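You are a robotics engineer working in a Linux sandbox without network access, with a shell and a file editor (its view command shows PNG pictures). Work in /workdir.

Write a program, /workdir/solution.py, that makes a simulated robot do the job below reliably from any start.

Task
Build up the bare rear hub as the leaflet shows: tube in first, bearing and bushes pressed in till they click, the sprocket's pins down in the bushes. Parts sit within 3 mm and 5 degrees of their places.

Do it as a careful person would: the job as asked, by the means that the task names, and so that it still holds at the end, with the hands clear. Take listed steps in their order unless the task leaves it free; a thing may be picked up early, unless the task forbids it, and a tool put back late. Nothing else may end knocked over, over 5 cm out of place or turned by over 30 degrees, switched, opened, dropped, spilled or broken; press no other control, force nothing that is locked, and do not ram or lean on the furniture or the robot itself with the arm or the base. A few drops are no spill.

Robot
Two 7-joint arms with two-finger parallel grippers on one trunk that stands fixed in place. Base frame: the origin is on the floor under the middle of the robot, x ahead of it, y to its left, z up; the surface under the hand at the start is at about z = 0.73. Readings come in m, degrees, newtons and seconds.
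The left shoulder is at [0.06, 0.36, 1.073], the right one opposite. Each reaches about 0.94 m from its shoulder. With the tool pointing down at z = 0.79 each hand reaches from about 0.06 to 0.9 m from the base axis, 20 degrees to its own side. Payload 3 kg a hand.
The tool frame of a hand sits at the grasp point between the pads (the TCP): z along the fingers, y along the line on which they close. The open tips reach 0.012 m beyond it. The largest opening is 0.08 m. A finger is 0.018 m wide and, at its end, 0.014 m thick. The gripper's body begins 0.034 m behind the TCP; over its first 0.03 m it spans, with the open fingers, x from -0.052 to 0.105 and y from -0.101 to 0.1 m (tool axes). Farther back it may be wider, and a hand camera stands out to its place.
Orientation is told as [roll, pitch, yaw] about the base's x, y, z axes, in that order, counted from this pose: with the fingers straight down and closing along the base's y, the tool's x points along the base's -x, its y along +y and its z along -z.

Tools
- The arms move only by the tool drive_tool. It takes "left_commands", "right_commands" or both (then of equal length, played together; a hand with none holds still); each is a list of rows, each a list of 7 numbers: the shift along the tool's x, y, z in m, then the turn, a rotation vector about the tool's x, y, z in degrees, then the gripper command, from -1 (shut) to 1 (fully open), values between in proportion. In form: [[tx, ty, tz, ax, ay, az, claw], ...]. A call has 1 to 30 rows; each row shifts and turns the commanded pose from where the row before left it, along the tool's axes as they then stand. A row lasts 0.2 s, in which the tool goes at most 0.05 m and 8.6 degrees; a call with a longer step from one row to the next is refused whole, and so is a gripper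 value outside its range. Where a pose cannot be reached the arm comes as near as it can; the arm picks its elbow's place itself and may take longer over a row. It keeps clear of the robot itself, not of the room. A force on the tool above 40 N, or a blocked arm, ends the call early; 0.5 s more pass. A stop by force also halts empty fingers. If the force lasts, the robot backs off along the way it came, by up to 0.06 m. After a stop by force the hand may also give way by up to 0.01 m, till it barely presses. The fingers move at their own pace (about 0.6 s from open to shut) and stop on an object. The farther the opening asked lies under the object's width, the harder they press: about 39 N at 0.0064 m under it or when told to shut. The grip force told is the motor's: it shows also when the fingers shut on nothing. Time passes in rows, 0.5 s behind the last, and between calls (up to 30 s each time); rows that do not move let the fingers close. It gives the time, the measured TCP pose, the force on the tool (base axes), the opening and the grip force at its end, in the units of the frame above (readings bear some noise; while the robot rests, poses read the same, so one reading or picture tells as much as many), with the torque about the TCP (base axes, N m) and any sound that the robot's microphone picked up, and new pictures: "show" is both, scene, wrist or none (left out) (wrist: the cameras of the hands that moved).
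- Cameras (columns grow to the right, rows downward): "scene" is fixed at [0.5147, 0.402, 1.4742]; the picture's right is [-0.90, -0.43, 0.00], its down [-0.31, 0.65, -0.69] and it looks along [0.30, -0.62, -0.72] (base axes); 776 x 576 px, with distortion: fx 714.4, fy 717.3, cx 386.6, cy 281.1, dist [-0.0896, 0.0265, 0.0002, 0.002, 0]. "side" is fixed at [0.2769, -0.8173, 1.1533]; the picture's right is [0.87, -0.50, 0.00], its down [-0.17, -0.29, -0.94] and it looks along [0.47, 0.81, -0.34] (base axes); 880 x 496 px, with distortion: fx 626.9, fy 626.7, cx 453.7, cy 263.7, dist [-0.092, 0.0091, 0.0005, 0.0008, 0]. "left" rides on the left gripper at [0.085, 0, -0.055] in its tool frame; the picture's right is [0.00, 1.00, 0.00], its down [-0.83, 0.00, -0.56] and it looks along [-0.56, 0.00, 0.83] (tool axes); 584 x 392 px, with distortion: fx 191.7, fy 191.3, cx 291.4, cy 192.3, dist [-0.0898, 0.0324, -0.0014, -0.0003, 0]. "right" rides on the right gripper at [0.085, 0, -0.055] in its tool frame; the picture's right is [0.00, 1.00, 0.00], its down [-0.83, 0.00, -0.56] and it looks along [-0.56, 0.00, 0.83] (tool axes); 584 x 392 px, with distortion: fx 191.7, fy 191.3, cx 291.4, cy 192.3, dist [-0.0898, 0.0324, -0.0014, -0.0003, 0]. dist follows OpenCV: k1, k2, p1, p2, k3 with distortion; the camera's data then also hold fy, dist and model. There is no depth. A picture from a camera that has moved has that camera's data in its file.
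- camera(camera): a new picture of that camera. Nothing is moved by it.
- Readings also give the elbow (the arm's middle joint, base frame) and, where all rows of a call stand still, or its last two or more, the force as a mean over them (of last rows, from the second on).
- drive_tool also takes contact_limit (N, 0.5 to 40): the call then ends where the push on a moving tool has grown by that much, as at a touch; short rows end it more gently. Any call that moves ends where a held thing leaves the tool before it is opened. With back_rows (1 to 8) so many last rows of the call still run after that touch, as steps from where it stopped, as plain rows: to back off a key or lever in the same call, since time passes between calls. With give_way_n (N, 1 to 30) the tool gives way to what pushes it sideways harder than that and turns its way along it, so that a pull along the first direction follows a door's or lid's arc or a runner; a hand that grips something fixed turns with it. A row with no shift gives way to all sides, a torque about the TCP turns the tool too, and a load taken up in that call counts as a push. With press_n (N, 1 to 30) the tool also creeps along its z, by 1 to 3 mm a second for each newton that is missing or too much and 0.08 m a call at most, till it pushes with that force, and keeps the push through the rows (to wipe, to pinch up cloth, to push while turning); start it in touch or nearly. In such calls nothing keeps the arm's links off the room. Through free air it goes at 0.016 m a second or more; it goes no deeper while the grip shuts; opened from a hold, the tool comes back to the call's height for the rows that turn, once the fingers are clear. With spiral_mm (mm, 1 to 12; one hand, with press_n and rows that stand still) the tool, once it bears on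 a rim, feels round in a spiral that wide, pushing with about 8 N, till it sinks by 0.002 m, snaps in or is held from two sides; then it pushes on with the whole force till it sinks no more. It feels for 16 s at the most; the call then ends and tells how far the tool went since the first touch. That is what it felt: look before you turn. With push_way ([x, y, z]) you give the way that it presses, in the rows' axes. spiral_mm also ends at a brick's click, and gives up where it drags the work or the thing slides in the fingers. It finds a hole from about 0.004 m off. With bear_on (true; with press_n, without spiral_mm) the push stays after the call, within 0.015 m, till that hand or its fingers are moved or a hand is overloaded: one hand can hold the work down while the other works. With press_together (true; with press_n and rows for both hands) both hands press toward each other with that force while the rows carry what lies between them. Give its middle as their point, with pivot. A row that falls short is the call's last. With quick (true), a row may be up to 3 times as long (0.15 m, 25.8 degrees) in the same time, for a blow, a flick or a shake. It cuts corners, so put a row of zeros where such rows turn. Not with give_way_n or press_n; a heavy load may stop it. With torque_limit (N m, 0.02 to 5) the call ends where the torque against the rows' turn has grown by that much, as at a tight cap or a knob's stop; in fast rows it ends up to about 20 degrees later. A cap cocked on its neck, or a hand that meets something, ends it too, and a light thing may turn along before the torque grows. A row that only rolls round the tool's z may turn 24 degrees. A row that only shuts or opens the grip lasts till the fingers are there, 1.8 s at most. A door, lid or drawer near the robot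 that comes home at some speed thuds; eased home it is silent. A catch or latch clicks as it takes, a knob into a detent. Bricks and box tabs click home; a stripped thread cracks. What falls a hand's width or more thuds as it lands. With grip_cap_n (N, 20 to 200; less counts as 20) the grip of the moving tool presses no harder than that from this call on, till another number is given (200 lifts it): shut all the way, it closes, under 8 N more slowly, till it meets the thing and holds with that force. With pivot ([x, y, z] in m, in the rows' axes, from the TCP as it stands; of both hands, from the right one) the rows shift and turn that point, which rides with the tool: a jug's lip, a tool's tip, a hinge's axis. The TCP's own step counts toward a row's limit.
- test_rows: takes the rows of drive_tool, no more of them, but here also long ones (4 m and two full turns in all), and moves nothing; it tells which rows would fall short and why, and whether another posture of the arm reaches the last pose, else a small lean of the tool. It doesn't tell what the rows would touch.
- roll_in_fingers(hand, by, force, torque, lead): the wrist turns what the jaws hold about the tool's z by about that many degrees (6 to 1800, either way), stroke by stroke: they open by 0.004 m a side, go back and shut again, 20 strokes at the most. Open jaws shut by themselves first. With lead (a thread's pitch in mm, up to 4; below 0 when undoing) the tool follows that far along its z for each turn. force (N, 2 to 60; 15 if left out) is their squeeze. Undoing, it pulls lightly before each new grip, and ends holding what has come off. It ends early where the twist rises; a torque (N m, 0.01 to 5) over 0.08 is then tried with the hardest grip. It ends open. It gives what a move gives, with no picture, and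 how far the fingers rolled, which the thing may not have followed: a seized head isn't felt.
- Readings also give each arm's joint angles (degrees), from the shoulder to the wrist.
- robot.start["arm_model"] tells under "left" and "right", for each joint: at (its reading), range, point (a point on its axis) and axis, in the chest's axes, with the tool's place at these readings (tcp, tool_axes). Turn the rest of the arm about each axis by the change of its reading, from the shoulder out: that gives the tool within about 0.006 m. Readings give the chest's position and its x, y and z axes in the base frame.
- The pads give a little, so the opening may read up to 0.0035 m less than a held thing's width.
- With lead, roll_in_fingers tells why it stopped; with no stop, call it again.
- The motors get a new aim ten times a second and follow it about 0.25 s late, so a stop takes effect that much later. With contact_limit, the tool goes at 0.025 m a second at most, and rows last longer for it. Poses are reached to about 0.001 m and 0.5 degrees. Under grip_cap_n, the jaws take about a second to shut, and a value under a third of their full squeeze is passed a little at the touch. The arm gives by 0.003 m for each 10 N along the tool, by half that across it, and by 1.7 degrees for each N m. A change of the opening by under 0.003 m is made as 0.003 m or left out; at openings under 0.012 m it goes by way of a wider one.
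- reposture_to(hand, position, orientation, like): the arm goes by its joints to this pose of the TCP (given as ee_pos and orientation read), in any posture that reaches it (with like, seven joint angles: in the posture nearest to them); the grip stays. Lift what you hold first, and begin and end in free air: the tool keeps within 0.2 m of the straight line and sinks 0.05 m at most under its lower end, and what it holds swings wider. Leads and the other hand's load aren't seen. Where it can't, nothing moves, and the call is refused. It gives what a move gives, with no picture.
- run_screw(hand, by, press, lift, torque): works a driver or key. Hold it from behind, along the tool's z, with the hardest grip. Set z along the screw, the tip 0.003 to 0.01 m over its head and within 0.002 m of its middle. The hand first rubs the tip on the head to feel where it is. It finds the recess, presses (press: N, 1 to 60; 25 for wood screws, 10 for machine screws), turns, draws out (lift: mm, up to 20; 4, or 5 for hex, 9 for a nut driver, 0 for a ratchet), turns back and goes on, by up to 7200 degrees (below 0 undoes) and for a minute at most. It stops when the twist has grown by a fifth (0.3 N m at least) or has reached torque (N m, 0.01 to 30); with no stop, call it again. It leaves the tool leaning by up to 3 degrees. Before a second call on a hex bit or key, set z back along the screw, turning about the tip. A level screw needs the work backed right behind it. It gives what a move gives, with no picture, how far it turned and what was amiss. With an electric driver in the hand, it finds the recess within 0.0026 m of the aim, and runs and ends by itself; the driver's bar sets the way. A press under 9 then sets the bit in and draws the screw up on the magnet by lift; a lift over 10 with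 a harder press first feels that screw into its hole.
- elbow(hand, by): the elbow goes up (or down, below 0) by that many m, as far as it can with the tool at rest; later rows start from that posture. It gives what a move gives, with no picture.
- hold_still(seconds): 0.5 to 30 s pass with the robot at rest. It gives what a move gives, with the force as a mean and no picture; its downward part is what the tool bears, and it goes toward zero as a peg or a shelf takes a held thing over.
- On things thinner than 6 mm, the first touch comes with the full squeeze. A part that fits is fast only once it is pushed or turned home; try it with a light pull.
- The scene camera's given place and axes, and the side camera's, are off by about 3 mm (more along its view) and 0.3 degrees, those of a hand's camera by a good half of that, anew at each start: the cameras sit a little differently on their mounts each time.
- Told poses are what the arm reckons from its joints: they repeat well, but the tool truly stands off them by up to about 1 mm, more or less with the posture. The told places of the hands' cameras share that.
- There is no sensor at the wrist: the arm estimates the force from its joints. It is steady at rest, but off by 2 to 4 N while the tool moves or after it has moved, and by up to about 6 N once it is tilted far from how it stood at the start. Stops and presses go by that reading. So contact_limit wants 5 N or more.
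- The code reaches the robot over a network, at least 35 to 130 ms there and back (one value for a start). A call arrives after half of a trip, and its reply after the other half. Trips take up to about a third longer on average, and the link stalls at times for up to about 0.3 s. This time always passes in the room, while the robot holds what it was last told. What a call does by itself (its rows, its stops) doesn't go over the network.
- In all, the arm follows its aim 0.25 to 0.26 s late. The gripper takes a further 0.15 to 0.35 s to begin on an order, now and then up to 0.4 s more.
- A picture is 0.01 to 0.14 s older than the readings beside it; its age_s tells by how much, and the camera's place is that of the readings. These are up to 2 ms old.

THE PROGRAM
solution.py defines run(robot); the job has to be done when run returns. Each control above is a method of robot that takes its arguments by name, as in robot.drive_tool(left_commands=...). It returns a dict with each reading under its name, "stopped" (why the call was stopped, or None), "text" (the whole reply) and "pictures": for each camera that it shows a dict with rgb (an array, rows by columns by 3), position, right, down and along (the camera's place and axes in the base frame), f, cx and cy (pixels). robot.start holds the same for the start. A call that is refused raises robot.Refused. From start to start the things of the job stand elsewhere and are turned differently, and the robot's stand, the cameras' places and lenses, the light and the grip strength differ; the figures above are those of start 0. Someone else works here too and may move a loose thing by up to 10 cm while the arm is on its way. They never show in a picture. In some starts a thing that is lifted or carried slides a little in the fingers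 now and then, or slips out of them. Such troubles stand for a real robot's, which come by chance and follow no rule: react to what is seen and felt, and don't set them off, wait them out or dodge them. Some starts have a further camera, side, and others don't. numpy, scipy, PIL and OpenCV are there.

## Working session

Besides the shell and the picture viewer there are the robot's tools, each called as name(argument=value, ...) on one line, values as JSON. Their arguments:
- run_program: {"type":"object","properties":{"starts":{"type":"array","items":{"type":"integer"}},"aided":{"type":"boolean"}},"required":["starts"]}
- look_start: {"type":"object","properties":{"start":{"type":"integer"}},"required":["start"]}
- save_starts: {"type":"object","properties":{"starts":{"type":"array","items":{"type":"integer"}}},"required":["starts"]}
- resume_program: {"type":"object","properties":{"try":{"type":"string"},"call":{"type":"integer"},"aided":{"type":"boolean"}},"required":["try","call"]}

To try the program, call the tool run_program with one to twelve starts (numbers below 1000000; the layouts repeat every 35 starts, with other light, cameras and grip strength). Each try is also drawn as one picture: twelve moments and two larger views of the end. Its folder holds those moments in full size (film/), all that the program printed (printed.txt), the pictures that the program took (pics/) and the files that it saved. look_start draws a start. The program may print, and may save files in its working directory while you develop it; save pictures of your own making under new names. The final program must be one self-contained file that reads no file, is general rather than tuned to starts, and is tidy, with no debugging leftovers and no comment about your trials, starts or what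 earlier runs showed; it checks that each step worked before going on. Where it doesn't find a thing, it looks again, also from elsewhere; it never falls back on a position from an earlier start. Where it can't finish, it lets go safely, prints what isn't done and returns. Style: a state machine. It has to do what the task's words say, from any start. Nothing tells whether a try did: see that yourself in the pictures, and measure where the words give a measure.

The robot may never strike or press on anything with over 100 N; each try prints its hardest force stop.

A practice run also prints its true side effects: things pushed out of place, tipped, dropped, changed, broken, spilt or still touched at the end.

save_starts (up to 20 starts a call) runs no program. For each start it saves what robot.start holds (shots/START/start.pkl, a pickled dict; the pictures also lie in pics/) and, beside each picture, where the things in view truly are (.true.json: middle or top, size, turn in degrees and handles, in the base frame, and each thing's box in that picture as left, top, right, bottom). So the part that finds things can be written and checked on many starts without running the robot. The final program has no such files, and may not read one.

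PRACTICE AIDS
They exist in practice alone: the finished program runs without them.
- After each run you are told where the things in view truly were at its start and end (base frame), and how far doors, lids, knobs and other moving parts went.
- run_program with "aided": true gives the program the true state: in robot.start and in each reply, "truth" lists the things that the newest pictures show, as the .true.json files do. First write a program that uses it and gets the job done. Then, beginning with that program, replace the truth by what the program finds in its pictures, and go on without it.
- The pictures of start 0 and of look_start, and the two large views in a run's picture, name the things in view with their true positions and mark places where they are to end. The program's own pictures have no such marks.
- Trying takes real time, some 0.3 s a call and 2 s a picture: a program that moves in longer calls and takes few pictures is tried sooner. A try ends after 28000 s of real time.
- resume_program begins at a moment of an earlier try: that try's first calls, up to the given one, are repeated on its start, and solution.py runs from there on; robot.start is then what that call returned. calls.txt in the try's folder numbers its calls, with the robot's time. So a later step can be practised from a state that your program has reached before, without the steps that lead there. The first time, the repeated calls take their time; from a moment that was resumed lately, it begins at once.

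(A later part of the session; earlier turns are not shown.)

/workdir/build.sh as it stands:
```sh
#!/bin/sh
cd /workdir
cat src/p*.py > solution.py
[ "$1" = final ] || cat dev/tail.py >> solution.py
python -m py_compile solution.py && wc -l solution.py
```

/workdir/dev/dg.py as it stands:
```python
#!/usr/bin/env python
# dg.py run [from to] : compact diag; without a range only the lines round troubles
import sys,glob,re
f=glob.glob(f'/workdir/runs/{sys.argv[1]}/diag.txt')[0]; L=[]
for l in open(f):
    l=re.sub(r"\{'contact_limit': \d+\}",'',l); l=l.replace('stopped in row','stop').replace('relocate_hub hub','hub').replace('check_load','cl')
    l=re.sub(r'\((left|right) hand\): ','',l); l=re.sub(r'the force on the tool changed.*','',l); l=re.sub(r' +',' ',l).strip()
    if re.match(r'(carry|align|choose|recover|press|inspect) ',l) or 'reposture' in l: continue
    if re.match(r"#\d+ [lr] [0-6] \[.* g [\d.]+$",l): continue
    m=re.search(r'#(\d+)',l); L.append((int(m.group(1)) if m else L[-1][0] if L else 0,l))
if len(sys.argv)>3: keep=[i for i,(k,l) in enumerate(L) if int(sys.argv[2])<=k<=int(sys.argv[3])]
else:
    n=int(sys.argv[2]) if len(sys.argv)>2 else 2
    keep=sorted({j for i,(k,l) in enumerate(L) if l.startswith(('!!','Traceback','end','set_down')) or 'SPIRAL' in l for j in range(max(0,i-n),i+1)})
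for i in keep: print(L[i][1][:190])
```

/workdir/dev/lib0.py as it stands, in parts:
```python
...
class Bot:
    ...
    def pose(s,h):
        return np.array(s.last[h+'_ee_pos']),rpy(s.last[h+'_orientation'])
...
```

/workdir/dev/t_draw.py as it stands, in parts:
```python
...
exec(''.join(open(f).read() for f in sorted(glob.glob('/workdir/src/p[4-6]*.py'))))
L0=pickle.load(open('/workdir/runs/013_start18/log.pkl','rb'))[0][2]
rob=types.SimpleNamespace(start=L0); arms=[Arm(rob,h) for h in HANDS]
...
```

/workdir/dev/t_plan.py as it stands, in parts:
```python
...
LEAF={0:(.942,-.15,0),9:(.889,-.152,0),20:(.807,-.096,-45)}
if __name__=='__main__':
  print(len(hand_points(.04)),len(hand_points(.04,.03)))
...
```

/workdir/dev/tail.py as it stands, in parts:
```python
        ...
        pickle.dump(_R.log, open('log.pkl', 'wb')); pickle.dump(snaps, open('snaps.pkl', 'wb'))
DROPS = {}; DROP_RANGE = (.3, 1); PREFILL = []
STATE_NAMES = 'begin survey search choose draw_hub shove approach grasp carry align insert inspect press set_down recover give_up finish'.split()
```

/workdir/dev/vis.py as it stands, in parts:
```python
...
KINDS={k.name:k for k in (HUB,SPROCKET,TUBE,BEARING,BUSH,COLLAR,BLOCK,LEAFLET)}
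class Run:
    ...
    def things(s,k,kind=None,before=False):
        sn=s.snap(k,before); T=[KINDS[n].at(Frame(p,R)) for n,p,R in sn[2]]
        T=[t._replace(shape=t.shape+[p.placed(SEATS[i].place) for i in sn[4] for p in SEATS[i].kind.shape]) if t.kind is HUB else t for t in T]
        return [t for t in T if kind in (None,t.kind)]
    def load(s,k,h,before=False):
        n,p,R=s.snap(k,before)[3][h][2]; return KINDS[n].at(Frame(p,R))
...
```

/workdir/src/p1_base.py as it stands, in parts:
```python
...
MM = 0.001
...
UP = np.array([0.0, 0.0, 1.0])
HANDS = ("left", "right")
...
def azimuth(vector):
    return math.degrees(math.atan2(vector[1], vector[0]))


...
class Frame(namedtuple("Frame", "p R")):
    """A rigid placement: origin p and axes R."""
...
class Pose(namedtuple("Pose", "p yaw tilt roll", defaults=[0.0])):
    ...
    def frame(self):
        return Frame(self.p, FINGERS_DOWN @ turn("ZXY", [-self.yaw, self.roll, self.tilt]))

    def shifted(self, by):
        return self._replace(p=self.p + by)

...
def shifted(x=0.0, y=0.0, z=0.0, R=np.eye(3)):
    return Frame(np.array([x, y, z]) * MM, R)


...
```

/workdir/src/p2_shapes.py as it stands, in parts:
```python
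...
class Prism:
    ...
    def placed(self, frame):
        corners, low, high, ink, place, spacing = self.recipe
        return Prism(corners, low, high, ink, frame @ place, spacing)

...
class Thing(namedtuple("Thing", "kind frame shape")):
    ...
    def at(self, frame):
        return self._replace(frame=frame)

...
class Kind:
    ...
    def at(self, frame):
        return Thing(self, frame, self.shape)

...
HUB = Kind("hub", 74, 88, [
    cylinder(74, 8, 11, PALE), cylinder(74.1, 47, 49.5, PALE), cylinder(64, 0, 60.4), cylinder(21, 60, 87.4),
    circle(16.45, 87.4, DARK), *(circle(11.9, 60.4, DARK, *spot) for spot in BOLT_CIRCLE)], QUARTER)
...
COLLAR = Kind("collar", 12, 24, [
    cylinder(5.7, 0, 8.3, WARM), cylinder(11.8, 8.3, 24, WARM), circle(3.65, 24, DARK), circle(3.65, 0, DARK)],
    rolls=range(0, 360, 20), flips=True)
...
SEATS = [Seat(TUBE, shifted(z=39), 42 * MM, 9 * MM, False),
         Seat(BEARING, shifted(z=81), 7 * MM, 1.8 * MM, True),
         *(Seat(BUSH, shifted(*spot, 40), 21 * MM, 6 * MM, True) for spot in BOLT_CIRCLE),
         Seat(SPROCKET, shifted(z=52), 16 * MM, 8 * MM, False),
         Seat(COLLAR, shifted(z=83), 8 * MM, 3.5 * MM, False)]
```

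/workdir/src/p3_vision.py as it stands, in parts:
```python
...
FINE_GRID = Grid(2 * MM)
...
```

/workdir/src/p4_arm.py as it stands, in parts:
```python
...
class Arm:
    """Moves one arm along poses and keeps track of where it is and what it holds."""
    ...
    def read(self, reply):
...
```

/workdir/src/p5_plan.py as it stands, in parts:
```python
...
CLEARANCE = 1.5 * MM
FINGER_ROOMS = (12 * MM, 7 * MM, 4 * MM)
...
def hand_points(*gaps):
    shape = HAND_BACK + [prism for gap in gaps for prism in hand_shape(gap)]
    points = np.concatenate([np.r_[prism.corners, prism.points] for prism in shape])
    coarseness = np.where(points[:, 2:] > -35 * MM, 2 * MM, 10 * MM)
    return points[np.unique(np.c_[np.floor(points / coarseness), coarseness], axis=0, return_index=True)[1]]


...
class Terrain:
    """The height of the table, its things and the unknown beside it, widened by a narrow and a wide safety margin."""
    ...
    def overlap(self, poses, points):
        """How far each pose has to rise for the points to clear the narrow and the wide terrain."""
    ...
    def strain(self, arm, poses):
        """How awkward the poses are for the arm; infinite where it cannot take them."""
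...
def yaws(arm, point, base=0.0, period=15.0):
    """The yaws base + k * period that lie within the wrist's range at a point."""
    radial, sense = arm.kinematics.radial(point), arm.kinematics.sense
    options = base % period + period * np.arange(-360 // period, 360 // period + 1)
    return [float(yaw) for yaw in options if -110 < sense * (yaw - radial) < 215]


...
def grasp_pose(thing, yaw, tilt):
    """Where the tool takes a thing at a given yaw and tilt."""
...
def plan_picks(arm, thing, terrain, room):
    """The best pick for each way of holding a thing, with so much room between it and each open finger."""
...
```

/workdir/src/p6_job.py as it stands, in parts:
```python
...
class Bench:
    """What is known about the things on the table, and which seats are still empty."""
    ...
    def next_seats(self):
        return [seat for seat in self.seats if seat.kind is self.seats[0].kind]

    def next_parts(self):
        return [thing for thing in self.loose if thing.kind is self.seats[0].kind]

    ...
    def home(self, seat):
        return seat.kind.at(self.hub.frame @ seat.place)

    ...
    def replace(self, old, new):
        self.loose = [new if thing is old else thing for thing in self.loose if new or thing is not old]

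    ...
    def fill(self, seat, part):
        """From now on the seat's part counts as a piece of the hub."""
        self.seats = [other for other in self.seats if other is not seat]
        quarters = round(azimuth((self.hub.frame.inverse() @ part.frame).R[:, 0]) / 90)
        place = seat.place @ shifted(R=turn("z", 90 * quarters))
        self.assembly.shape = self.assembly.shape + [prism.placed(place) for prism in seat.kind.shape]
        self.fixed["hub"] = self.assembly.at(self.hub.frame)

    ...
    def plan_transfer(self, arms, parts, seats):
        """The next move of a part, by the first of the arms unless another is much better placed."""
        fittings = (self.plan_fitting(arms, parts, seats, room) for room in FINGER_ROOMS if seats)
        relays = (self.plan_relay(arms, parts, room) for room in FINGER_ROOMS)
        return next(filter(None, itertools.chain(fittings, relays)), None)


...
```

run_program(starts=[117,122,123,124,125,126,127,128,129,130], aided=true)

```text
start 117: the program ran to its end; ended at 527 s after 308 calls; force stops 0; side effects: none; picture: runs/021_start117/film.png
truly, at the start (base frame, m): bare rear hub middle [0.817, -0.037, 0.774], turned -93.0 degrees; black bearing spacer tube middle [0.691, -0.04, 0.751], turned -163.0 degrees; rear sprocket middle [0.695, -0.21, 0.749], turned 95.0 degrees; axle collar middle [0.683, -0.083, 0.742], turned -85.0 degrees; sealed wheel bearing middle [0.688, 0.226, 0.735], turned -177.0 degrees; rubber cush bush middle [0.677, 0.027, 0.744], turned -80.0 degrees; rubber cush bush middle [0.765, 0.09, 0.744], turned -163.0 degrees; rubber cush bush middle [0.794, 0.187, 0.744], turned 127.0 degrees; rubber cush bush middle [0.609, 0.071, 0.744], turned 60.0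 degrees; blue plastic tray middle [0.81, 0.495, 0.745], turned -90.0 degrees; collar block middle [0.825, -0.22, 0.737], turned -90.0 degrees
truly, at the end (base frame, m): bare rear hub middle [0.815, -0.037, 0.774], turned -93.0 degrees; black bearing spacer tube middle [0.815, -0.037, 0.79], turned -102.0 degrees; rear sprocket middle [0.816, -0.037, 0.801], turned 177.0 degrees; axle collar middle [0.816, -0.037, 0.825], turned -40.0 degrees; sealed wheel bearing middle [0.815, -0.037, 0.816], turned 138.0 degrees; rubber cush bush middle [0.786, -0.064, 0.784], turned -80.0 degrees; rubber cush bush middle [0.842, -0.067, 0.784], turned 166.0 degrees; rubber cush bush middle [0.789, -0.007, 0.784], turned 133.0 degrees; rubber cush bush middle [0.845, -0.01, 0.784], turned 105.0 degrees
Setback: the bush is not where it was.
The hub is built up.

start 122: the program ran to its end; ended at 506 s after 296 calls; force stops 0; side effects: none; picture: runs/021_start122/film.png
truly, at the start (base frame, m): bare rear hub middle [0.78, -0.05, 0.774], turned -90.0 degrees; black bearing spacer tube middle [0.808, 0.061, 0.751], turned -161.0 degrees; rear sprocket middle [0.638, -0.235, 0.749], turned 84.0 degrees; axle collar middle [0.728, 0.136, 0.742], turned 146.0 degrees; sealed wheel bearing middle [0.615, 0.027, 0.735], turned 57.0 degrees; rubber cush bush middle [0.577, -0.059, 0.744], turned 23.0 degrees; rubber cush bush middle [0.777, 0.207, 0.744], turned 13.0 degrees; rubber cush bush middle [0.673, -0.086, 0.744], turned -14.0 degrees; rubber cush bush middle [0.84, 0.232, 0.744], turned -152.0 degrees; collar block middle [0.775, -0.22, 0.737], turned -90.0 degrees
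truly, at the end (base frame, m): bare rear hub middle [0.764, -0.023, 0.774], turned -92.0 degrees; black bearing spacer tube middle [0.764, -0.023, 0.79], turned 139.0 degrees; rear sprocket middle [0.764, -0.023, 0.801], turned 88.0 degrees; axle collar middle [0.764, -0.023, 0.825], turned 71.0 degrees; sealed wheel bearing middle [0.764, -0.023, 0.816], turned 12.0 degrees; rubber cush bush middle [0.734, -0.05, 0.784], turned 53.0 degrees; rubber cush bush middle [0.793, 0.005, 0.784], turned 28.0 degrees; rubber cush bush middle [0.736, 0.006, 0.784], turned -59.0 degrees; rubber cush bush middle [0.791, -0.052, 0.784], turned 147.0 degrees; blue plastic tray middle [0.76, 0.495, 0.745], turned -90.0 degrees
Setback: the hub is not where it was.
The hub is built up.

start 123: the program ran to its end; ended at 479 s after 285 calls; force stops 0; side effects: none; picture: runs/021_start123/film.png
truly, at the start (base frame, m): bare rear hub middle [0.76, -0.12, 0.774], turned -84.0 degrees; black bearing spacer tube middle [0.813, 0.083, 0.751], turned -160.0 degrees; rear sprocket middle [0.627, -0.319, 0.749], turned 89.0 degrees; axle collar middle [0.587, -0.207, 0.742], turned -86.0 degrees; sealed wheel bearing middle [0.713, 0.028, 0.735], turned -47.0 degrees; rubber cush bush middle [0.601, -0.132, 0.744], turned 117.0 degrees; rubber cush bush middle [0.847, 0.002, 0.744], turned 143.0 degrees; rubber cush bush middle [0.661, 0.071, 0.744], turned 178.0 degrees; rubber cush bush middle [0.566, 0.003, 0.744], turned 5.0 degrees; collar block middle [0.775, -0.27, 0.737], turned -90.0 degrees
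truly, at the end (base frame, m): bare rear hub middle [0.759, -0.12, 0.774], turned -84.0 degrees; black bearing spacer tube middle [0.759, -0.12, 0.79], turned 168.0 degrees; rear sprocket middle [0.759, -0.12, 0.801], turned -174.0 degrees; axle collar middle [0.759, -0.12, 0.825], turned -12.0 degrees; sealed wheel bearing middle [0.759, -0.12, 0.816], turned -152.0 degrees; rubber cush bush middle [0.728, -0.095, 0.784], turned 131.0 degrees; rubber cush bush middle [0.79, -0.146, 0.784], turned 83.0 degrees; rubber cush bush middle [0.733, -0.151, 0.784], turned 28.0 degrees; rubber cush bush middle [0.784, -0.089, 0.784], turned -146.0 degrees; blue plastic tray middle [0.76, 0.445, 0.745], turned -90.0 degrees
The hub is built up.

start 124: the program ran to its end; ended at 579 s after 308 calls; force stops 0; side effects: none; picture: runs/021_start124/film.png
truly, at the start (base frame, m): bare rear hub middle [0.725, 0.069, 0.774], turned -158.0 degrees; black bearing spacer tube middle [0.897, 0.295, 0.751], turned -5.0 degrees; rear sprocket middle [0.629, -0.166, 0.749], turned 41.0 degrees; axle collar middle [0.844, -0.124, 0.742], turned 66.0 degrees; sealed wheel bearing middle [0.692, 0.264, 0.735], turned -18.0 degrees; rubber cush bush middle [0.707, 0.332, 0.744], turned -11.0 degrees; rubber cush bush middle [0.618, 0.209, 0.744], turned 106.0 degrees; rubber cush bush middle [0.753, 0.217, 0.744], turned -155.0 degrees; rubber cush bush middle [0.584, 0.034, 0.744], turned -76.0 degrees; collar block middle [0.775, -0.12, 0.737], turned -90.0 degrees; rear hub leaflet middle [0.975, 0.008, 0.863], turned -91.0 degrees
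truly, at the end (base frame, m): bare rear hub middle [0.728, 0.073, 0.774], turned -162.0 degrees; black bearing spacer tube middle [0.729, 0.073, 0.79], turned 7.0 degrees; rear sprocket middle [0.729, 0.073, 0.801], turned 108.0 degrees; axle collar middle [0.729, 0.073, 0.825], turned 82.0 degrees; sealed wheel bearing middle [0.728, 0.073, 0.816], turned -102.0 degrees; rubber cush bush middle [0.746, 0.109, 0.784], turned 16.0 degrees; rubber cush bush middle [0.693, 0.091, 0.784], turned -167.0 degrees; rubber cush bush middle [0.764, 0.055, 0.784], turned 159.0 degrees; rubber cush bush middle [0.71, 0.037, 0.784], turned 134.0 degrees
Setback: the fingers did not get hold of the bearing.
The hub is built up.

start 125: the program ran to its end; ended at 446 s after 274 calls; force stops 0; side effects: none; picture: runs/021_start125/film.png
truly, at the start (base frame, m): bare rear hub middle [0.691, 0.091, 0.774], turned 31.0 degrees; black bearing spacer tube middle [0.729, 0.226, 0.751], turned -131.0 degrees; rear sprocket middle [0.517, -0.002, 0.749], turned -130.0 degrees; axle collar middle [0.667, -0.151, 0.742], turned -45.0 degrees; sealed wheel bearing middle [0.631, -0.045, 0.735], turned -135.0 degrees; rubber cush bush middle [0.733, -0.047, 0.744], turned 11.0 degrees; rubber cush bush middle [0.828, 0.238, 0.744], turned -123.0 degrees; rubber cush bush middle [0.858, 0.07, 0.744], turned 52.0 degrees; rubber cush bush middle [0.839, 0.008, 0.744], turned 120.0 degrees; collar block middle [0.605, -0.138, 0.737], turned -135.0 degrees; rear hub leaflet middle [0.872, -0.165, 0.863], turned -135.0 degrees
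truly, at the end (base frame, m): bare rear hub middle [0.691, 0.091, 0.774], turned 31.0 degrees; black bearing spacer tube middle [0.691, 0.091, 0.79], turned -177.0 degrees; rear sprocket middle [0.691, 0.091, 0.801], turned -149.0 degrees; axle collar middle [0.691, 0.091, 0.825], turned -29.0 degrees; sealed wheel bearing middle [0.691, 0.091, 0.816], turned -165.0 degrees; rubber cush bush middle [0.681, 0.052, 0.784], turned 117.0 degrees; rubber cush bush middle [0.73, 0.081, 0.784], turned -138.0 degrees; rubber cush bush middle [0.652, 0.101, 0.784], turned -127.0 degrees; rubber cush bush middle [0.701, 0.13, 0.784], turned -135.0 degrees; collar block middle [0.605, -0.138, 0.737], turned -135.0 degrees
The hub is built up.

start 126: the program ran to its end; ended at 678 s after 353 calls; force stops 0; side effects: none; picture: runs/021_start126/film.png
truly, at the start (base frame, m): bare rear hub middle [0.788, 0.029, 0.774], turned -85.0 degrees; black bearing spacer tube middle [0.734, 0.165, 0.751], turned -60.0 degrees; rear sprocket middle [0.583, -0.131, 0.749], turned -149.0 degrees; axle collar middle [0.837, -0.084, 0.742], turned -17.0 degrees; sealed wheel bearing middle [0.782, 0.34, 0.735], turned -45.0 degrees; rubber cush bush middle [0.609, 0.129, 0.744], turned 145.0 degrees; rubber cush bush middle [0.624, 0.046, 0.744], turned -173.0 degrees; rubber cush bush middle [0.564, 0.332, 0.744], turned 26.0 degrees; rubber cush bush middle [0.611, 0.233, 0.744], turned 126.0 degrees; collar block middle [0.775, -0.12, 0.737], turned -90.0 degrees
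truly, at the end (base frame, m): bare rear hub middle [0.787, 0.029, 0.774], turned -85.0 degrees; black bearing spacer tube middle [0.788, 0.028, 0.79], turned -90.0 degrees; rear sprocket middle [0.788, 0.029, 0.801], turned -175.0 degrees; axle collar middle [0.787, 0.028, 0.825], turned -1.0 degrees; sealed wheel bearing middle [0.787, 0.029, 0.816], turned -106.0 degrees; rubber cush bush middle [0.757, 0.055, 0.784], turned 101.0 degrees; rubber cush bush middle [0.813, 0.059, 0.784], turned -157.0 degrees; rubber cush bush middle [0.818, 0.003, 0.784], turned -139.0 degrees; rubber cush bush middle [0.761, -0.002, 0.784], turned 96.0 degrees
Setback: the collar had to be shoved.
Setback: the right hand cannot take the collar.
Setback: the collar had to be shoved.
Setback: the collar had to be shoved.
The hub is built up.

start 127: the program ran to its end; ended at 563 s after 313 calls; force stops 0; side effects: none; picture: runs/021_start127/film.png
truly, at the start (base frame, m): bare rear hub middle [0.759, -0.18, 0.774], turned -89.0 degrees; black bearing spacer tube middle [0.751, -0.05, 0.751], turned 152.0 degrees; rear sprocket middle [0.591, -0.192, 0.749], turned -93.0 degrees; axle collar middle [0.667, -0.396, 0.742], turned 148.0 degrees; sealed wheel bearing middle [0.776, 0.012, 0.735], turned 105.0 degrees; rubber cush bush middle [0.602, 0.113, 0.744], turned -10.0 degrees; rubber cush bush middle [0.674, -0.032, 0.744], turned 0.0 degrees; rubber cush bush middle [0.659, -0.329, 0.744], turned 167.0 degrees; rubber cush bush middle [0.797, 0.121, 0.744], turned 70.0 degrees; collar block middle [0.775, -0.32, 0.737], turned -90.0 degrees; blue plastic tray middle [0.76, 0.395, 0.745], turned -90.0 degrees
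truly, at the end (base frame, m): bare rear hub middle [0.758, -0.18, 0.774], turned -89.0 degrees; black bearing spacer tube middle [0.758, -0.18, 0.79], turned 167.0 degrees; rear sprocket middle [0.758, -0.18, 0.801], turned 0.0 degrees; axle collar middle [0.758, -0.18, 0.825], turned -137.0 degrees; sealed wheel bearing middle [0.758, -0.18, 0.816], turned 75.0 degrees; rubber cush bush middle [0.73, -0.209, 0.784], turned -155.0 degrees; rubber cush bush middle [0.787, -0.208, 0.784], turned 120.0 degrees; rubber cush bush middle [0.786, -0.151, 0.784], turned 64.0 degrees; rubber cush bush middle [0.73, -0.152, 0.784], turned 25.0 degrees; blue plastic tray middle [0.76, 0.395, 0.745], turned -90.0 degrees
Setback: the bush slipped out of the fingers.
The hub is built up.

start 128: the program ran to its end; ended at 533 s after 307 calls; force stops 0; side effects: none; picture: runs/021_start128/film.png
truly, at the start (base frame, m): bare rear hub middle [0.786, -0.011, 0.774], turned -95.0 degrees; black bearing spacer tube middle [0.588, 0.033, 0.751], turned 85.0 degrees; rear sprocket middle [0.619, -0.224, 0.749], turned 173.0 degrees; axle collar middle [0.703, 0.116, 0.742], turned -88.0 degrees; sealed wheel bearing middle [0.851, 0.214, 0.735], turned -162.0 degrees; rubber cush bush middle [0.627, 0.113, 0.744], turned -46.0 degrees; rubber cush bush middle [0.644, -0.105, 0.744], turned 169.0 degrees; rubber cush bush middle [0.757, 0.159, 0.744], turned 105.0 degrees; rubber cush bush middle [0.674, 0.184, 0.744], turned -35.0 degrees; collar block middle [0.775, -0.22, 0.737], turned -90.0 degrees
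truly, at the end (base frame, m): bare rear hub middle [0.743, 0.023, 0.774], turned -99.0 degrees; black bearing spacer tube middle [0.744, 0.023, 0.79], turned 116.0 degrees; rear sprocket middle [0.744, 0.023, 0.801], turned 171.0 degrees; axle collar middle [0.743, 0.024, 0.825], turned -147.0 degrees; sealed wheel bearing middle [0.743, 0.023, 0.816], turned -177.0 degrees; rubber cush bush middle [0.72, 0.056, 0.784], turned 90.0 degrees; rubber cush bush middle [0.776, 0.047, 0.784], turned -145.0 degrees; rubber cush bush middle [0.767, -0.009, 0.784], turned 24.0 degrees; rubber cush bush middle [0.711, 0.0, 0.784], turned 144.0 degrees; blue plastic tray middle [0.76, 0.495, 0.745], turned -90.0 degrees
Setback: the hub is not where it was.
The hub is built up.

start 129: the program ran to its end; ended at 548 s after 307 calls; force stops 0; side effects: none; picture: runs/021_start129/film.png
truly, at the start (base frame, m): bare rear hub middle [0.767, -0.092, 0.774], turned 88.0 degrees; black bearing spacer tube middle [0.674, 0.116, 0.751], turned 22.0 degrees; rear sprocket middle [0.644, -0.281, 0.749], turned 64.0 degrees; axle collar middle [0.784, -0.202, 0.742], turned -65.0 degrees; sealed wheel bearing middle [0.642, 0.034, 0.735], turned 32.0 degrees; rubber cush bush middle [0.597, -0.046, 0.744], turned 161.0 degrees; rubber cush bush middle [0.757, 0.14, 0.744], turned 177.0 degrees; rubber cush bush middle [0.597, 0.098, 0.744], turned -126.0 degrees; rubber cush bush middle [0.657, -0.123, 0.744], turned 138.0 degrees; collar block middle [0.775, -0.27, 0.737], turned -90.0 degrees; blue plastic tray middle [0.76, 0.445, 0.745], turned -90.0 degrees
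truly, at the end (base frame, m): bare rear hub middle [0.766, -0.092, 0.774], turned 88.0 degrees; black bearing spacer tube middle [0.766, -0.092, 0.79], turned -36.0 degrees; rear sprocket middle [0.766, -0.091, 0.801], turned 178.0 degrees; axle collar middle [0.765, -0.092, 0.825], turned 175.0 degrees; sealed wheel bearing middle [0.766, -0.092, 0.816], turned -28.0 degrees; rubber cush bush middle [0.795, -0.064, 0.784], turned -174.0 degrees; rubber cush bush middle [0.739, -0.062, 0.784], turned 131.0 degrees; rubber cush bush middle [0.793, -0.121, 0.784], turned 174.0 degrees; rubber cush bush middle [0.737, -0.119, 0.784], turned 18.0 degrees; blue plastic tray middle [0.76, 0.445, 0.745], turned -90.0 degrees
Setback: the bush is not where it was.
The hub is built up.

start 130: the program ran to its end; ended at 486 s after 285 calls; force stops 0; side effects: none; picture: runs/021_start130/film.png
truly, at the start (base frame, m): bare rear hub middle [0.78, 0.05, 0.774], turned -90.0 degrees; black bearing spacer tube middle [0.661, 0.281, 0.751], turned 97.0 degrees; rear sprocket middle [0.589, -0.09, 0.749], turned 152.0 degrees; axle collar middle [0.774, -0.058, 0.742], turned -94.0 degrees; sealed wheel bearing middle [0.55, 0.211, 0.735], turned -3.0 degrees; rubber cush bush middle [0.565, 0.071, 0.744], turned -125.0 degrees; rubber cush bush middle [0.806, 0.182, 0.744], turned -63.0 degrees; rubber cush bush middle [0.694, 0.173, 0.744], turned -166.0 degrees; rubber cush bush middle [0.609, 0.12, 0.744], turned -62.0 degrees; collar block middle [0.775, -0.12, 0.737], turned -90.0 degrees
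truly, at the end (base frame, m): bare rear hub middle [0.78, 0.05, 0.774], turned -90.0 degrees; black bearing spacer tube middle [0.78, 0.05, 0.79], turned 36.0 degrees; rear sprocket middle [0.78, 0.05, 0.801], turned -180.0 degrees; axle collar middle [0.78, 0.05, 0.825], turned 176.0 degrees; sealed wheel bearing middle [0.78, 0.05, 0.816], turned -147.0 degrees; rubber cush bush middle [0.808, 0.078, 0.784], turned -125.0 degrees; rubber cush bush middle [0.752, 0.022, 0.784], turned -62.0 degrees; rubber cush bush middle [0.751, 0.078, 0.784], turned -31.0 degrees; rubber cush bush middle [0.808, 0.022, 0.784], turned -136.0 degrees
The hub is built up.
```

```bash
cd /workdir; sed -i 's/PREFILL = \[\]/PREFILL = [0, 1, 3, 4, 5]/' dev/tail.py; ./build.sh; python dev/dg.py 021_start126 | tail -32 | cut -c1-170; grep -n -B16 -A3 "did not get hold" runs/021_start124/diag.txt | cut -c1-190
```

```text
1813 solution.py
#257 r 16 [ 810.3 -110.8 756.7] F [0.0, 0.3, 1.9] g 0.0
#258 r 15 [ 816.8 -103.1 757.3] F [-0.7, -0.4, 0.7] g 0.0
!! the collar had to be shoved
#282 relocate collar q0.79 [836.1 -84.1 742. ] err[-0.9 -0.1 -0. ] tilt0
#282 relocate collar q0.79 [836.1 -84.1 742. ] err[-0.9 -0.1 -0. ] tilt0
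!! the right hand cannot take the collar
#290 r 15 [ 810. -110.4 757.4] F [-0.2, -0.5, 2.0] g 0.0
#291 r 15 [ 816.2 -102. 757.8] F [-0.7, 0.8, 1.0] g 0.0
!! the collar had to be shoved
#312 r 16 [ 809.6 -110.7 757.8] F [0.0, -0.1, 1.5] g 0.0
#313 r 15 [ 816.2 -103.1 757.9] F [0.2, -0.3, 0.9] g 0.0
!! the collar had to be shoved
#352 fit find_in_seat collar q0.78 err[-0.9 -0.1 -1. ] tilt0
finish #352 t914 right
end t917 calls 354 sim 677.7
21-insert #37 t158 left reach17.4 y-165 t25
22-    #38 l 4 {'contact_limit': 8} [724.6  69.3 859.3] F [-0.1, -0.3, -0.9] g 0.0162 
23-    #39 l 4 {'contact_limit': 8} [725.3  70.  856.1] F [-0.8, -0.4, -1.1] g 0.0162 
24-    #40 l 3 {'contact_limit': 8} [724.7  69.  853.9] F [-0.4, 0.2, -1.0] g 0.0162 
25-    #41 l 21 {'contact_limit': 8} [725.   69.8 832.9] F [-1.2, -1.5, 0.4] g 0.0162 
26-    INS tube depth 18.1/17.4 off [ 0.3 -0.2]  
27-    #42 cl tube q0.58 err[-0.7  0.1  0. ] tilt0
28-inspect #44 t176 left
29-    #46 relocate_hub hub q0.84 [724.2  68.8 774.1] err[-0.8 -0.2  0.1] tilt0 155
30-    #46 seat tube err[ 0.2 -0.2  0. ] tilt0
31-choose #46 t179 left
32-approach #46 t181 left bearing [691.5 266.6 735. ] c1.6 y-120 t15 r0 room12 [ 0.  0. 81.]
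33-    #49 relocate bearing q0.91 [690.9 263.6 735. ] err[-1.1 -0.4 -0. ] tilt0
34-grasp #49 t191 left bearing [690.9 263.6 735. ] c1.6 y-120 t15 r0 room12 [ 0.  0. 81.]
35-    #52 relocate bearing q0.91 [691.1 263.6 734.9] err[-0.9 -0.4 -0.1] tilt0
36-    #54 l 12 {'contact_limit': 8} [691.5 263.  749. ] F [-1.0, 0.5, -0.1] g 0.0562 
37:  !! the fingers did not get hold of the bearing
38-recover #56 t206 left
39-survey #57 t210 left
40-    lea[880.  10. 863.] hub[724.  69. 774.] spr[ 630. -165.  749.] blo[ 775. -120.  737.] bea[634. 272. 735.] bus[753. 218. 744.] bus[706. 333. 744.] bus[617. 209. 744.] bus[585.  34. 744
```

resume_program(try="runs/020_start117", call=248, aided=true)

```text
start 117: the program ran to its end; ended at 705 s after 147 calls; force stops 0; side effects: none; picture: runs/022_start117/film.png
truly, at the start (base frame, m): bare rear hub middle [0.817, -0.037, 0.774], turned -93.0 degrees; black bearing spacer tube middle [0.691, -0.04, 0.751], turned -163.0 degrees; rear sprocket middle [0.695, -0.21, 0.749], turned 95.0 degrees; axle collar middle [0.683, -0.083, 0.742], turned -85.0 degrees; sealed wheel bearing middle [0.688, 0.226, 0.735], turned -177.0 degrees; rubber cush bush middle [0.677, 0.027, 0.744], turned -80.0 degrees; rubber cush bush middle [0.765, 0.09, 0.744], turned -163.0 degrees; rubber cush bush middle [0.794, 0.187, 0.744], turned 127.0 degrees; rubber cush bush middle [0.609, 0.071, 0.744], turned 60.0 degrees; blue plastic tray middle [0.81, 0.495, 0.745], turned -90.0 degrees; collar block middle [0.825, -0.22, 0.737], turned -90.0 degrees
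truly, at the end (base frame, m): bare rear hub middle [0.798, 0.03, 0.774], turned -94.0 degrees; black bearing spacer tube middle [0.798, 0.031, 0.79], turned 149.0 degrees; rear sprocket middle [0.798, 0.031, 0.801], turned 176.0 degrees; axle collar middle [0.798, 0.03, 0.825], turned 49.0 degrees; sealed wheel bearing middle [0.798, 0.03, 0.816], turned 106.0 degrees; rubber cush bush middle [0.828, 0.057, 0.784], turned -64.0 degrees; rubber cush bush middle [0.771, 0.06, 0.784], turned -166.0 degrees; rubber cush bush middle [0.824, 0.0, 0.784], turned 34.0 degrees; rubber cush bush middle [0.768, 0.004, 0.784], turned 102.0 degrees
Setback: row 1 steps farther than a row can; nothing moved.
Setback: row 1 steps farther than a row can; nothing moved.
Setback: row 1 steps farther than a row can; nothing moved.
Setback: row 1 steps farther than a row can; nothing moved.
Setback: the hub had to be drawn nearer.
The hub is built up.
```

```bash
cd /workdir; sed -i 's/PREFILL = \[0, 1, 3, 4, 5\]/PREFILL = []/' dev/tail.py; sed -n 1,52p runs/022_start117/diag.txt | cut -c1-170; echo ....; grep -n -A14 "^choose #313\|^survey #315\|^survey #316" runs/021_start126/diag.txt | cut -c1-190 | head -24; grep "collar" runs/013_start21/diag.txt | head -5 | cut -c1-170
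```

```text
begin #0 t0 left
  !! row 1 steps farther than a row can; nothing moved
recover #1 t2 left
survey #1 t2 left
    missing []
  !! row 1 steps farther than a row can; nothing moved
recover #2 t4 left
survey #2 t4 left
    #4 reposture_to [15.6, 10.2, -2.5, 119.7, -7.7, 31.0, -160.9]
    missing []
  !! row 1 steps farther than a row can; nothing moved
recover #9 t21 right
survey #9 t21 right
    missing []
  !! row 1 steps farther than a row can; nothing moved
recover #10 t22 right
survey #10 t22 right
    #12 reposture_to [8.4, 5.3, -0.6, 126.5, -5.7, 28.5, -167.6]
    lea[917. -97. 863.] hub[832.  14. 774.] spr[ 695. -210.  749.] blo[ 826. -220.  737.] col[683. -82. 742.] bus[678.  28. 744.] missing []
choose #20 t56 left
draw_hub #20 t72 left
    #28 fit engage hub q0.82 err[ 1.  -0.8  0. ] tilt0
    #31 relocate_hub hub q0.83 [832.1  13.2 774.1] err[ 1.1 -0.8  0.1] tilt0 426
    #34 l 16 {'contact_limit': 8} [831.4  14.  815. ] F [-0.9, 0.9, 1.0] g 0.0563 
    #36 l 21 {'contact_limit': 30} [797.7  29.8 815.1] F [4.7, -2.7, 1.0] g 0.0412 
  !! the hub had to be drawn nearer
survey #38 t129 left
    lea[918. -94. 863.] hub[799.  31. 774.] spr[ 696. -210.  749.] blo[ 827. -220.  737.] col[684. -83. 742.] bus[678.  28. 744.] missing []
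choose #47 t159 right
approach #48 t172 left bush [678.1  27.7 744. ] c12.8 y-180 t15 r0 room12 [40.  0. 40.]
    #51 relocate bush q0.80 [677.8  26.7 744. ] err[ 0.8 -0.3  0. ] tilt0
grasp #51 t179 left bush [677.8  26.7 744. ] c10.8 y-180 t15 r0 room12 [40.  0. 40.]
    #54 relocate bush q0.87 [677.6  26.5 744.1] err[ 0.6 -0.5  0.1] tilt0
    #56 l 12 {'contact_limit': 8} [677.4  26.4 757.1] F [0.4, -0.2, 0.0] g 0.0482 
    #58 fit grasp bush q0.79 err[ 0.  -1.4 -0. ] tilt0 load [-7.6  0.5 26.1] up15.2
carry #59 t192 left
    #61 cl bush q0.76 err[ 0.3 -0.8  0.3] tilt0
    #61 relocate_hub hub q0.85 [798.9  29.6 774.1] err[ 0.9 -0.4  0.1] tilt0 425
align #61 t196 left
    #64 cl bush q0.67 err[ 0.6 -1.2 -0.1] tilt0
    #64 relocate_hub hub q0.79 [798.9  29.4 774.3] err[ 0.9 -0.6  0.3] tilt0 425 223
insert #64 t202 left reach12.1 y-165 t15
    #65 l 4 {'contact_limit': 8} [829.2  57.1 826. ] F [0.8, 0.0, 1.2] g 0.023 
    #66 l 4 {'contact_limit': 8} [828.7  57.1 823.4] F [1.0, 0.0, 1.5] g 0.023 
    #67 l 4 {'contact_limit': 8} [828.9  57.3 820.2] F [0.6, -0.3, 0.7] g 0.023 
    #68 l 15 {'contact_limit': 8} [828.3  56.5 806. ] F [-0.8, -0.6, 0.6] g 0.023 
    INS bush depth 11.8/12.1 off [-0.8  0.4]  
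    #69 cl bush q0.70 err[ 0.3 -1.3 -0. ] tilt0
inspect #71 t218 left
    #73 relocate_hub hub q0.85 [798.5  28.7 774. ] err[ 0.5 -1.3  0. ] tilt0 243
    #73 fit find_in_seat bush q0.79 err[ 1.3 -0.8  1.7] tilt0
press #73 t222 left
....
237:survey #316 t817 right
238-    lea[889.  50. 863.] hub[787.  29. 774.] blo[ 774. -120.  737.] col[836. -84. 742.] missing []
239-choose #325 t844 left
240-    #327 reposture_to [-6.5, -25.3, 0.4, 149.3, 0.4, 56.0, -186.6]
241-approach #327 t855 right collar [835.6 -84.1 742. ] c33.9 y60 t-25 r0 room12 [ 0.  0. 83.]
242-    #330 relocate collar q0.77 [836.1 -84.5 742. ] err[-0.9 -0.5 -0. ] tilt0
243-    #330 relocate collar q0.77 [836.1 -84.5 742. ] err[-0.9 -0.5 -0. ] tilt0
244-grasp #330 t863 right collar [836.1 -84.5 742. ] c35.4 y60 t-30 r0 room12 [ 0.  0. 83.]
245-    #333 relocate collar q0.78 [836.  -84.3 742.1] err[-1.  -0.3  0.1] tilt0
246-    #333 relocate collar q0.78 [836.  -84.3 742.1] err[-1.  -0.3  0.1] tilt0
247-    #335 r 12 {'contact_limit': 8} [836.8 -84.5 758.8] F [-0.6, 0.3, 1.2] g 0.0476 
248-    #337 fit grasp collar q0.60 err[-0.5  0.9  0.1] tilt0 load [13.   0.4 25.6] up-30.2
249-carry #338 t878 right
250-    #340 cl collar q0.46 err[-1.   1.6  0.4] tilt0
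251-    #340 relocate_hub hub q0.77 [786.6  28.9 774.1] err[-0.4 -0.1  0.1] tilt0 236
approach #276 t650 right collar [839.3 -85.3 742. ] c10.3 y180 t20 r0 room12 [ 0.  0. 83.]
    #279 relocate collar q0.80 [836.4 -83.3 742. ] err[-0.6  0.7 -0. ] tilt0
grasp #279 t659 right collar [836.4 -83.3 742. ] c6.8 y180 t15 r0 room12 [ 0.  0. 83.]
    #282 relocate collar q0.79 [836.1 -83.5 742.1] err[-0.9  0.5  0.1] tilt0
    #286 fit grasp collar q0.79 err[-0.8  0.8 -0. ] tilt0 load [-6.4  0.  25.3] up14.9
```

```bash
cd /workdir/dev; python - <<'EOF'
import pickle, numpy as np
np.set_printoptions(precision=3,suppress=True,linewidth=200)
L=pickle.load(open('/workdir/runs/022_start117/log.pkl','rb'))
for k in (0,1,2,3,9,10):
    n,kw,r=L[k]; h='left' if k<5 else 'right'
    print(k,n,[ (a,len(b),np.round(b[0],3)) for a,b in kw.items() if 'commands' in a],r.get(h+'_ee_pos'),r.get(h+'_orientation'),r.get(h+'_finger_gap'),r.get('stopped'))
EOF
sed -n 246,252p ../runs/022_start117/calls.txt; cat > t_126.py <<'EOF'
from vis import *
exec(''.join(open(f).read() for f in sorted(glob.glob('/workdir/src/p[4-6]*.py'))))
for name,k in (('021_start126',250),('021_start126',325),('013_start21',275)):
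    r=Run(name); rob=types.SimpleNamespace(start=r.L[0][2]); arms=[Arm(rob,h) for h in HANDS]
    T=r.things(k); print(name,[(t.kind.name,(t.frame.p*1000).round(),round(azimuth(t.frame.R[:,0]))) for t in T])
    col=[t for t in T if t.kind is COLLAR][0]; ter=Terrain([t for t in T if t is not col],np.ones(FINE_GRID.cells.shape[:2],np.uint8),[])
    for room in FINGER_ROOMS: print(room,[(round(c.cost),round(c.pose.yaw),round(c.pose.tilt)) for c in plan_picks(arms[1],col,ter,room)])
EOF
python t_126.py
```

```text
0 start [] [0.8584, -0.0151, 0.8798] [-0.6, 36.6, 149.5] 0.0503 None
1 drive_tool [('left_commands', 30, array([-0.008, -0.003, -0.01 , -4.337, -0.751,  5.909,  0.257]))] [0.8066, 0.0369, 0.8993] [-0.9, 32.1, 108.7] 0.0503 None
2 drive_tool [('left_commands', 30, array([-0.004,  0.001, -0.006, -3.94 , -0.213,  6.281,  0.257]))] [0.8049, 0.0365, 0.9004] [-0.8, 32.1, 108.7] 0.0503 None
3 drive_tool [('left_commands', 11, array([-0.012,  0.006, -0.022,  3.645, -1.288, -6.078,  0.257]))] [0.6804, 0.2209, 1.0197] [-0.1, 20.1, 179.7] 0.0503 None
9 drive_tool [('right_commands', 30, array([ 0.005, -0.004,  0.   ,  0.043,  0.431, -7.345,  0.252]))] [0.5013, -0.3587, 1.0357] [-0.1, 4.8, -98.3] 0.0501 None
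10 drive_tool [('right_commands', 30, array([ 0.   ,  0.005,  0.   ,  0.636,  0.387, -7.296,  0.252]))] [0.5022, -0.3571, 1.0363] [-0.2, 4.9, -98.3] 0.0501 None
246 418.7 s drive_tool
247 419.8 s drive_tool
248 419.9 s camera
249 421.9 s drive_tool
250 422.8 s drive_tool
251 425.6 s drive_tool
252 429.1 s reposture_to
021_start126 [('leaflet', array([887.,  49., 731.]), 0), ('hub', array([787.,  28., 730.]), -42), ('block', array([ 775., -121.,  730.]), 2), ('collar', array([837., -85., 730.]), 0)]
0.012 []
0.007 []
0.004 []
021_start126 [('leaflet', array([889.,  50., 731.]), 0), ('hub', array([787.,  29., 730.]), -40), ('block', array([ 774., -120.,  730.]), 0), ('collar', array([836., -84., 730.]), 0)]
0.012 [(20, 60, -25), (21, 60, -30)]
0.007 [(20, 60, -25), (21, 60, -30)]
0.004 [(20, 60, -25), (21, 60, -30)]
013_start21 [('leaflet', array([889.,  48., 731.]), 0), ('hub', array([726., -13., 730.]), -40), ('block', array([ 777., -120.,  730.]), 0), ('collar', array([839., -85., 730.]), 0)]
0.012 [(6, 180, 20), (7, 180, 15)]
0.007 [(6, 180, 20), (7, 180, 15)]
0.004 [(6, 180, 20), (7, 180, 15)]
```

```bash
cd /workdir/dev; grep "#25[6-9]" ../runs/021_start126/diag.txt | cut -c1-200; cat > t_126.py <<'EOF'
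from vis import *
exec(''.join(open(f).read() for f in sorted(glob.glob('/workdir/src/p[4-6]*.py'))))
r=Run('021_start126'); rob=types.SimpleNamespace(start=r.L[0][2]); arms=[Arm(rob,h) for h in HANDS]
T=r.things(250); col=[t for t in T if t.kind is COLLAR][0]
for n in (7,6,2):
    hub=[t for t in T if t.kind is HUB][0]; hub=hub._replace(shape=HUB.shape+[p.placed(s.place) for s in SEATS[:n] for p in s.kind.shape])
    ter=Terrain([t for t in T if t is not col and t.kind is not HUB]+[hub],np.ones(FINE_GRID.cells.shape[:2],np.uint8),[])
    print('filled',n)
    for arm in arms:
        for tilt in range(-45,51,10):
            poses=[grasp_pose(col,y,tilt) for y in yaws(arm,col.middle,period=5)]
            nar,_=ter.overlap(poses,hand_points(.038,.031)); ok=np.isfinite(ter.strain(arm,[p.shifted(max(0,x)*UP) for p,x in zip(poses,nar)]))
            s=' '.join('%d:%.0f'%(p.yaw,x*1000) for p,x,o in zip(poses,nar,ok) if o and x<.009)
            if s: print(' ',arm.name[0],tilt,s[:150])
EOF
python t_126.py
```

```text
    #257 r 16 {'contact_limit': 8} [ 810.3 -110.8  756.7] F [0.0, 0.3, 1.9] g 0.0 
    #258 r 15 {'contact_limit': 8} [ 816.8 -103.1  757.3] F [-0.7, -0.4, 0.7] g 0.0 
    #259 r 3 {'contact_limit': 8} [ 814.8 -105.3  757.3] F [0.1, -0.4, 1.2] g 0.0 
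filled 7
  r -35 60:7
filled 6
  r -35 45:6 50:0 55:-1 60:7
  r -25 45:6 50:2 55:5
  r -15 -25:9 -20:9 -15:9 40:9 45:6 50:7
  r 15 154:9 159:9 164:9
filled 2
  r -35 45:6 50:0 55:-1 60:7
  r -25 45:6 50:2 55:5
  r -15 -25:9 -20:9 -15:9 -10:9 25:9 30:9 35:9 40:9 45:6 50:7
  r 15 154:9 159:9 164:9 170:9 205:9 210:9 215:9
```

```bash
cd /workdir/dev; cat > t_lay.py <<'EOF'
from vis import *
exec(''.join(open(f).read() for f in sorted(glob.glob('/workdir/src/p[4-6]*.py'))))
def layouts():
    out={}
    for d in sorted(glob.glob('/workdir/runs/*/snaps.pkl')):
        name=d.split('/')[-2]; n=int(name.split('start')[1])
        if name[:3] in ('016','017','018','022'): continue
        try: S=pickle.load(open(d,'rb'))
        except Exception: continue
        s=next((s for s in S if s[0]=='survey'),None)
        if s and len(s[2])==11: out[n%35]=s[2]
    return out
def bench(things):
    B=Bench(); B.table[:]=1; T=[KINDS[n].at(Frame(p,R)) for n,p,R in things]
    B.fixed={'leaflet':T[0],'hub':B.assembly.at(T[1].frame)}; B.loose=T[2:]; return B
L0=pickle.load(open('/workdir/runs/013_start18/log.pkl','rb'))[0][2]
arms=[Arm(types.SimpleNamespace(start=L0),h) for h in HANDS]
if __name__=='__main__':
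    LY=layouts(); CLEARANCE=3.5*MM
    print('missing',[k for k in range(35) if k not in LY])
    for k in sorted(LY)[int(sys.argv[1])::2]:
        B=bench(LY[k]); out=[]
        while B.seats:
            seats,parts=B.next_seats(),B.next_parts(); t=B.plan_transfer(arms,parts,seats)
            if not t or not t.seat: out.append('%s:%s'%(seats[0].kind.name,'NONE' if not t else 'relay')); part,seat=parts[0],seats[0]
            else:
                part,seat=t.part,t.seat
                if t.cost>32 or t.room<.01: out.append('%s:c%.0f/r%.0f'%(part.kind.name,t.cost,t.room*1000))
            B.replace(part,None); B.fill(seat,B.home(seat))
        print(k,*out,end=' | ',flush=True)
EOF
(python t_lay.py 0 > m0.txt 2>&1 &); timeout 560 python t_lay.py 1 > m1.txt 2>&1; sleep 10; cat m0.txt; echo; cat m1.txt
```

```text
missing []
0 bearing:NONE | 2 | 4 | 6 | 8 | 10 | 12 | 14 | 16 | 18 | 20 | 22 | 24 | 26 | 28 | 30 | 32 collar:c39/r12 | 34 | 
missing []
1 | 3 | 5 | 7 | 9 collar:NONE | 11 | 13 bearing:NONE | 15 | 17 | 19 | 21 collar:NONE | 23 | 25 | 27 | 29 | 31 | 33 | 
```

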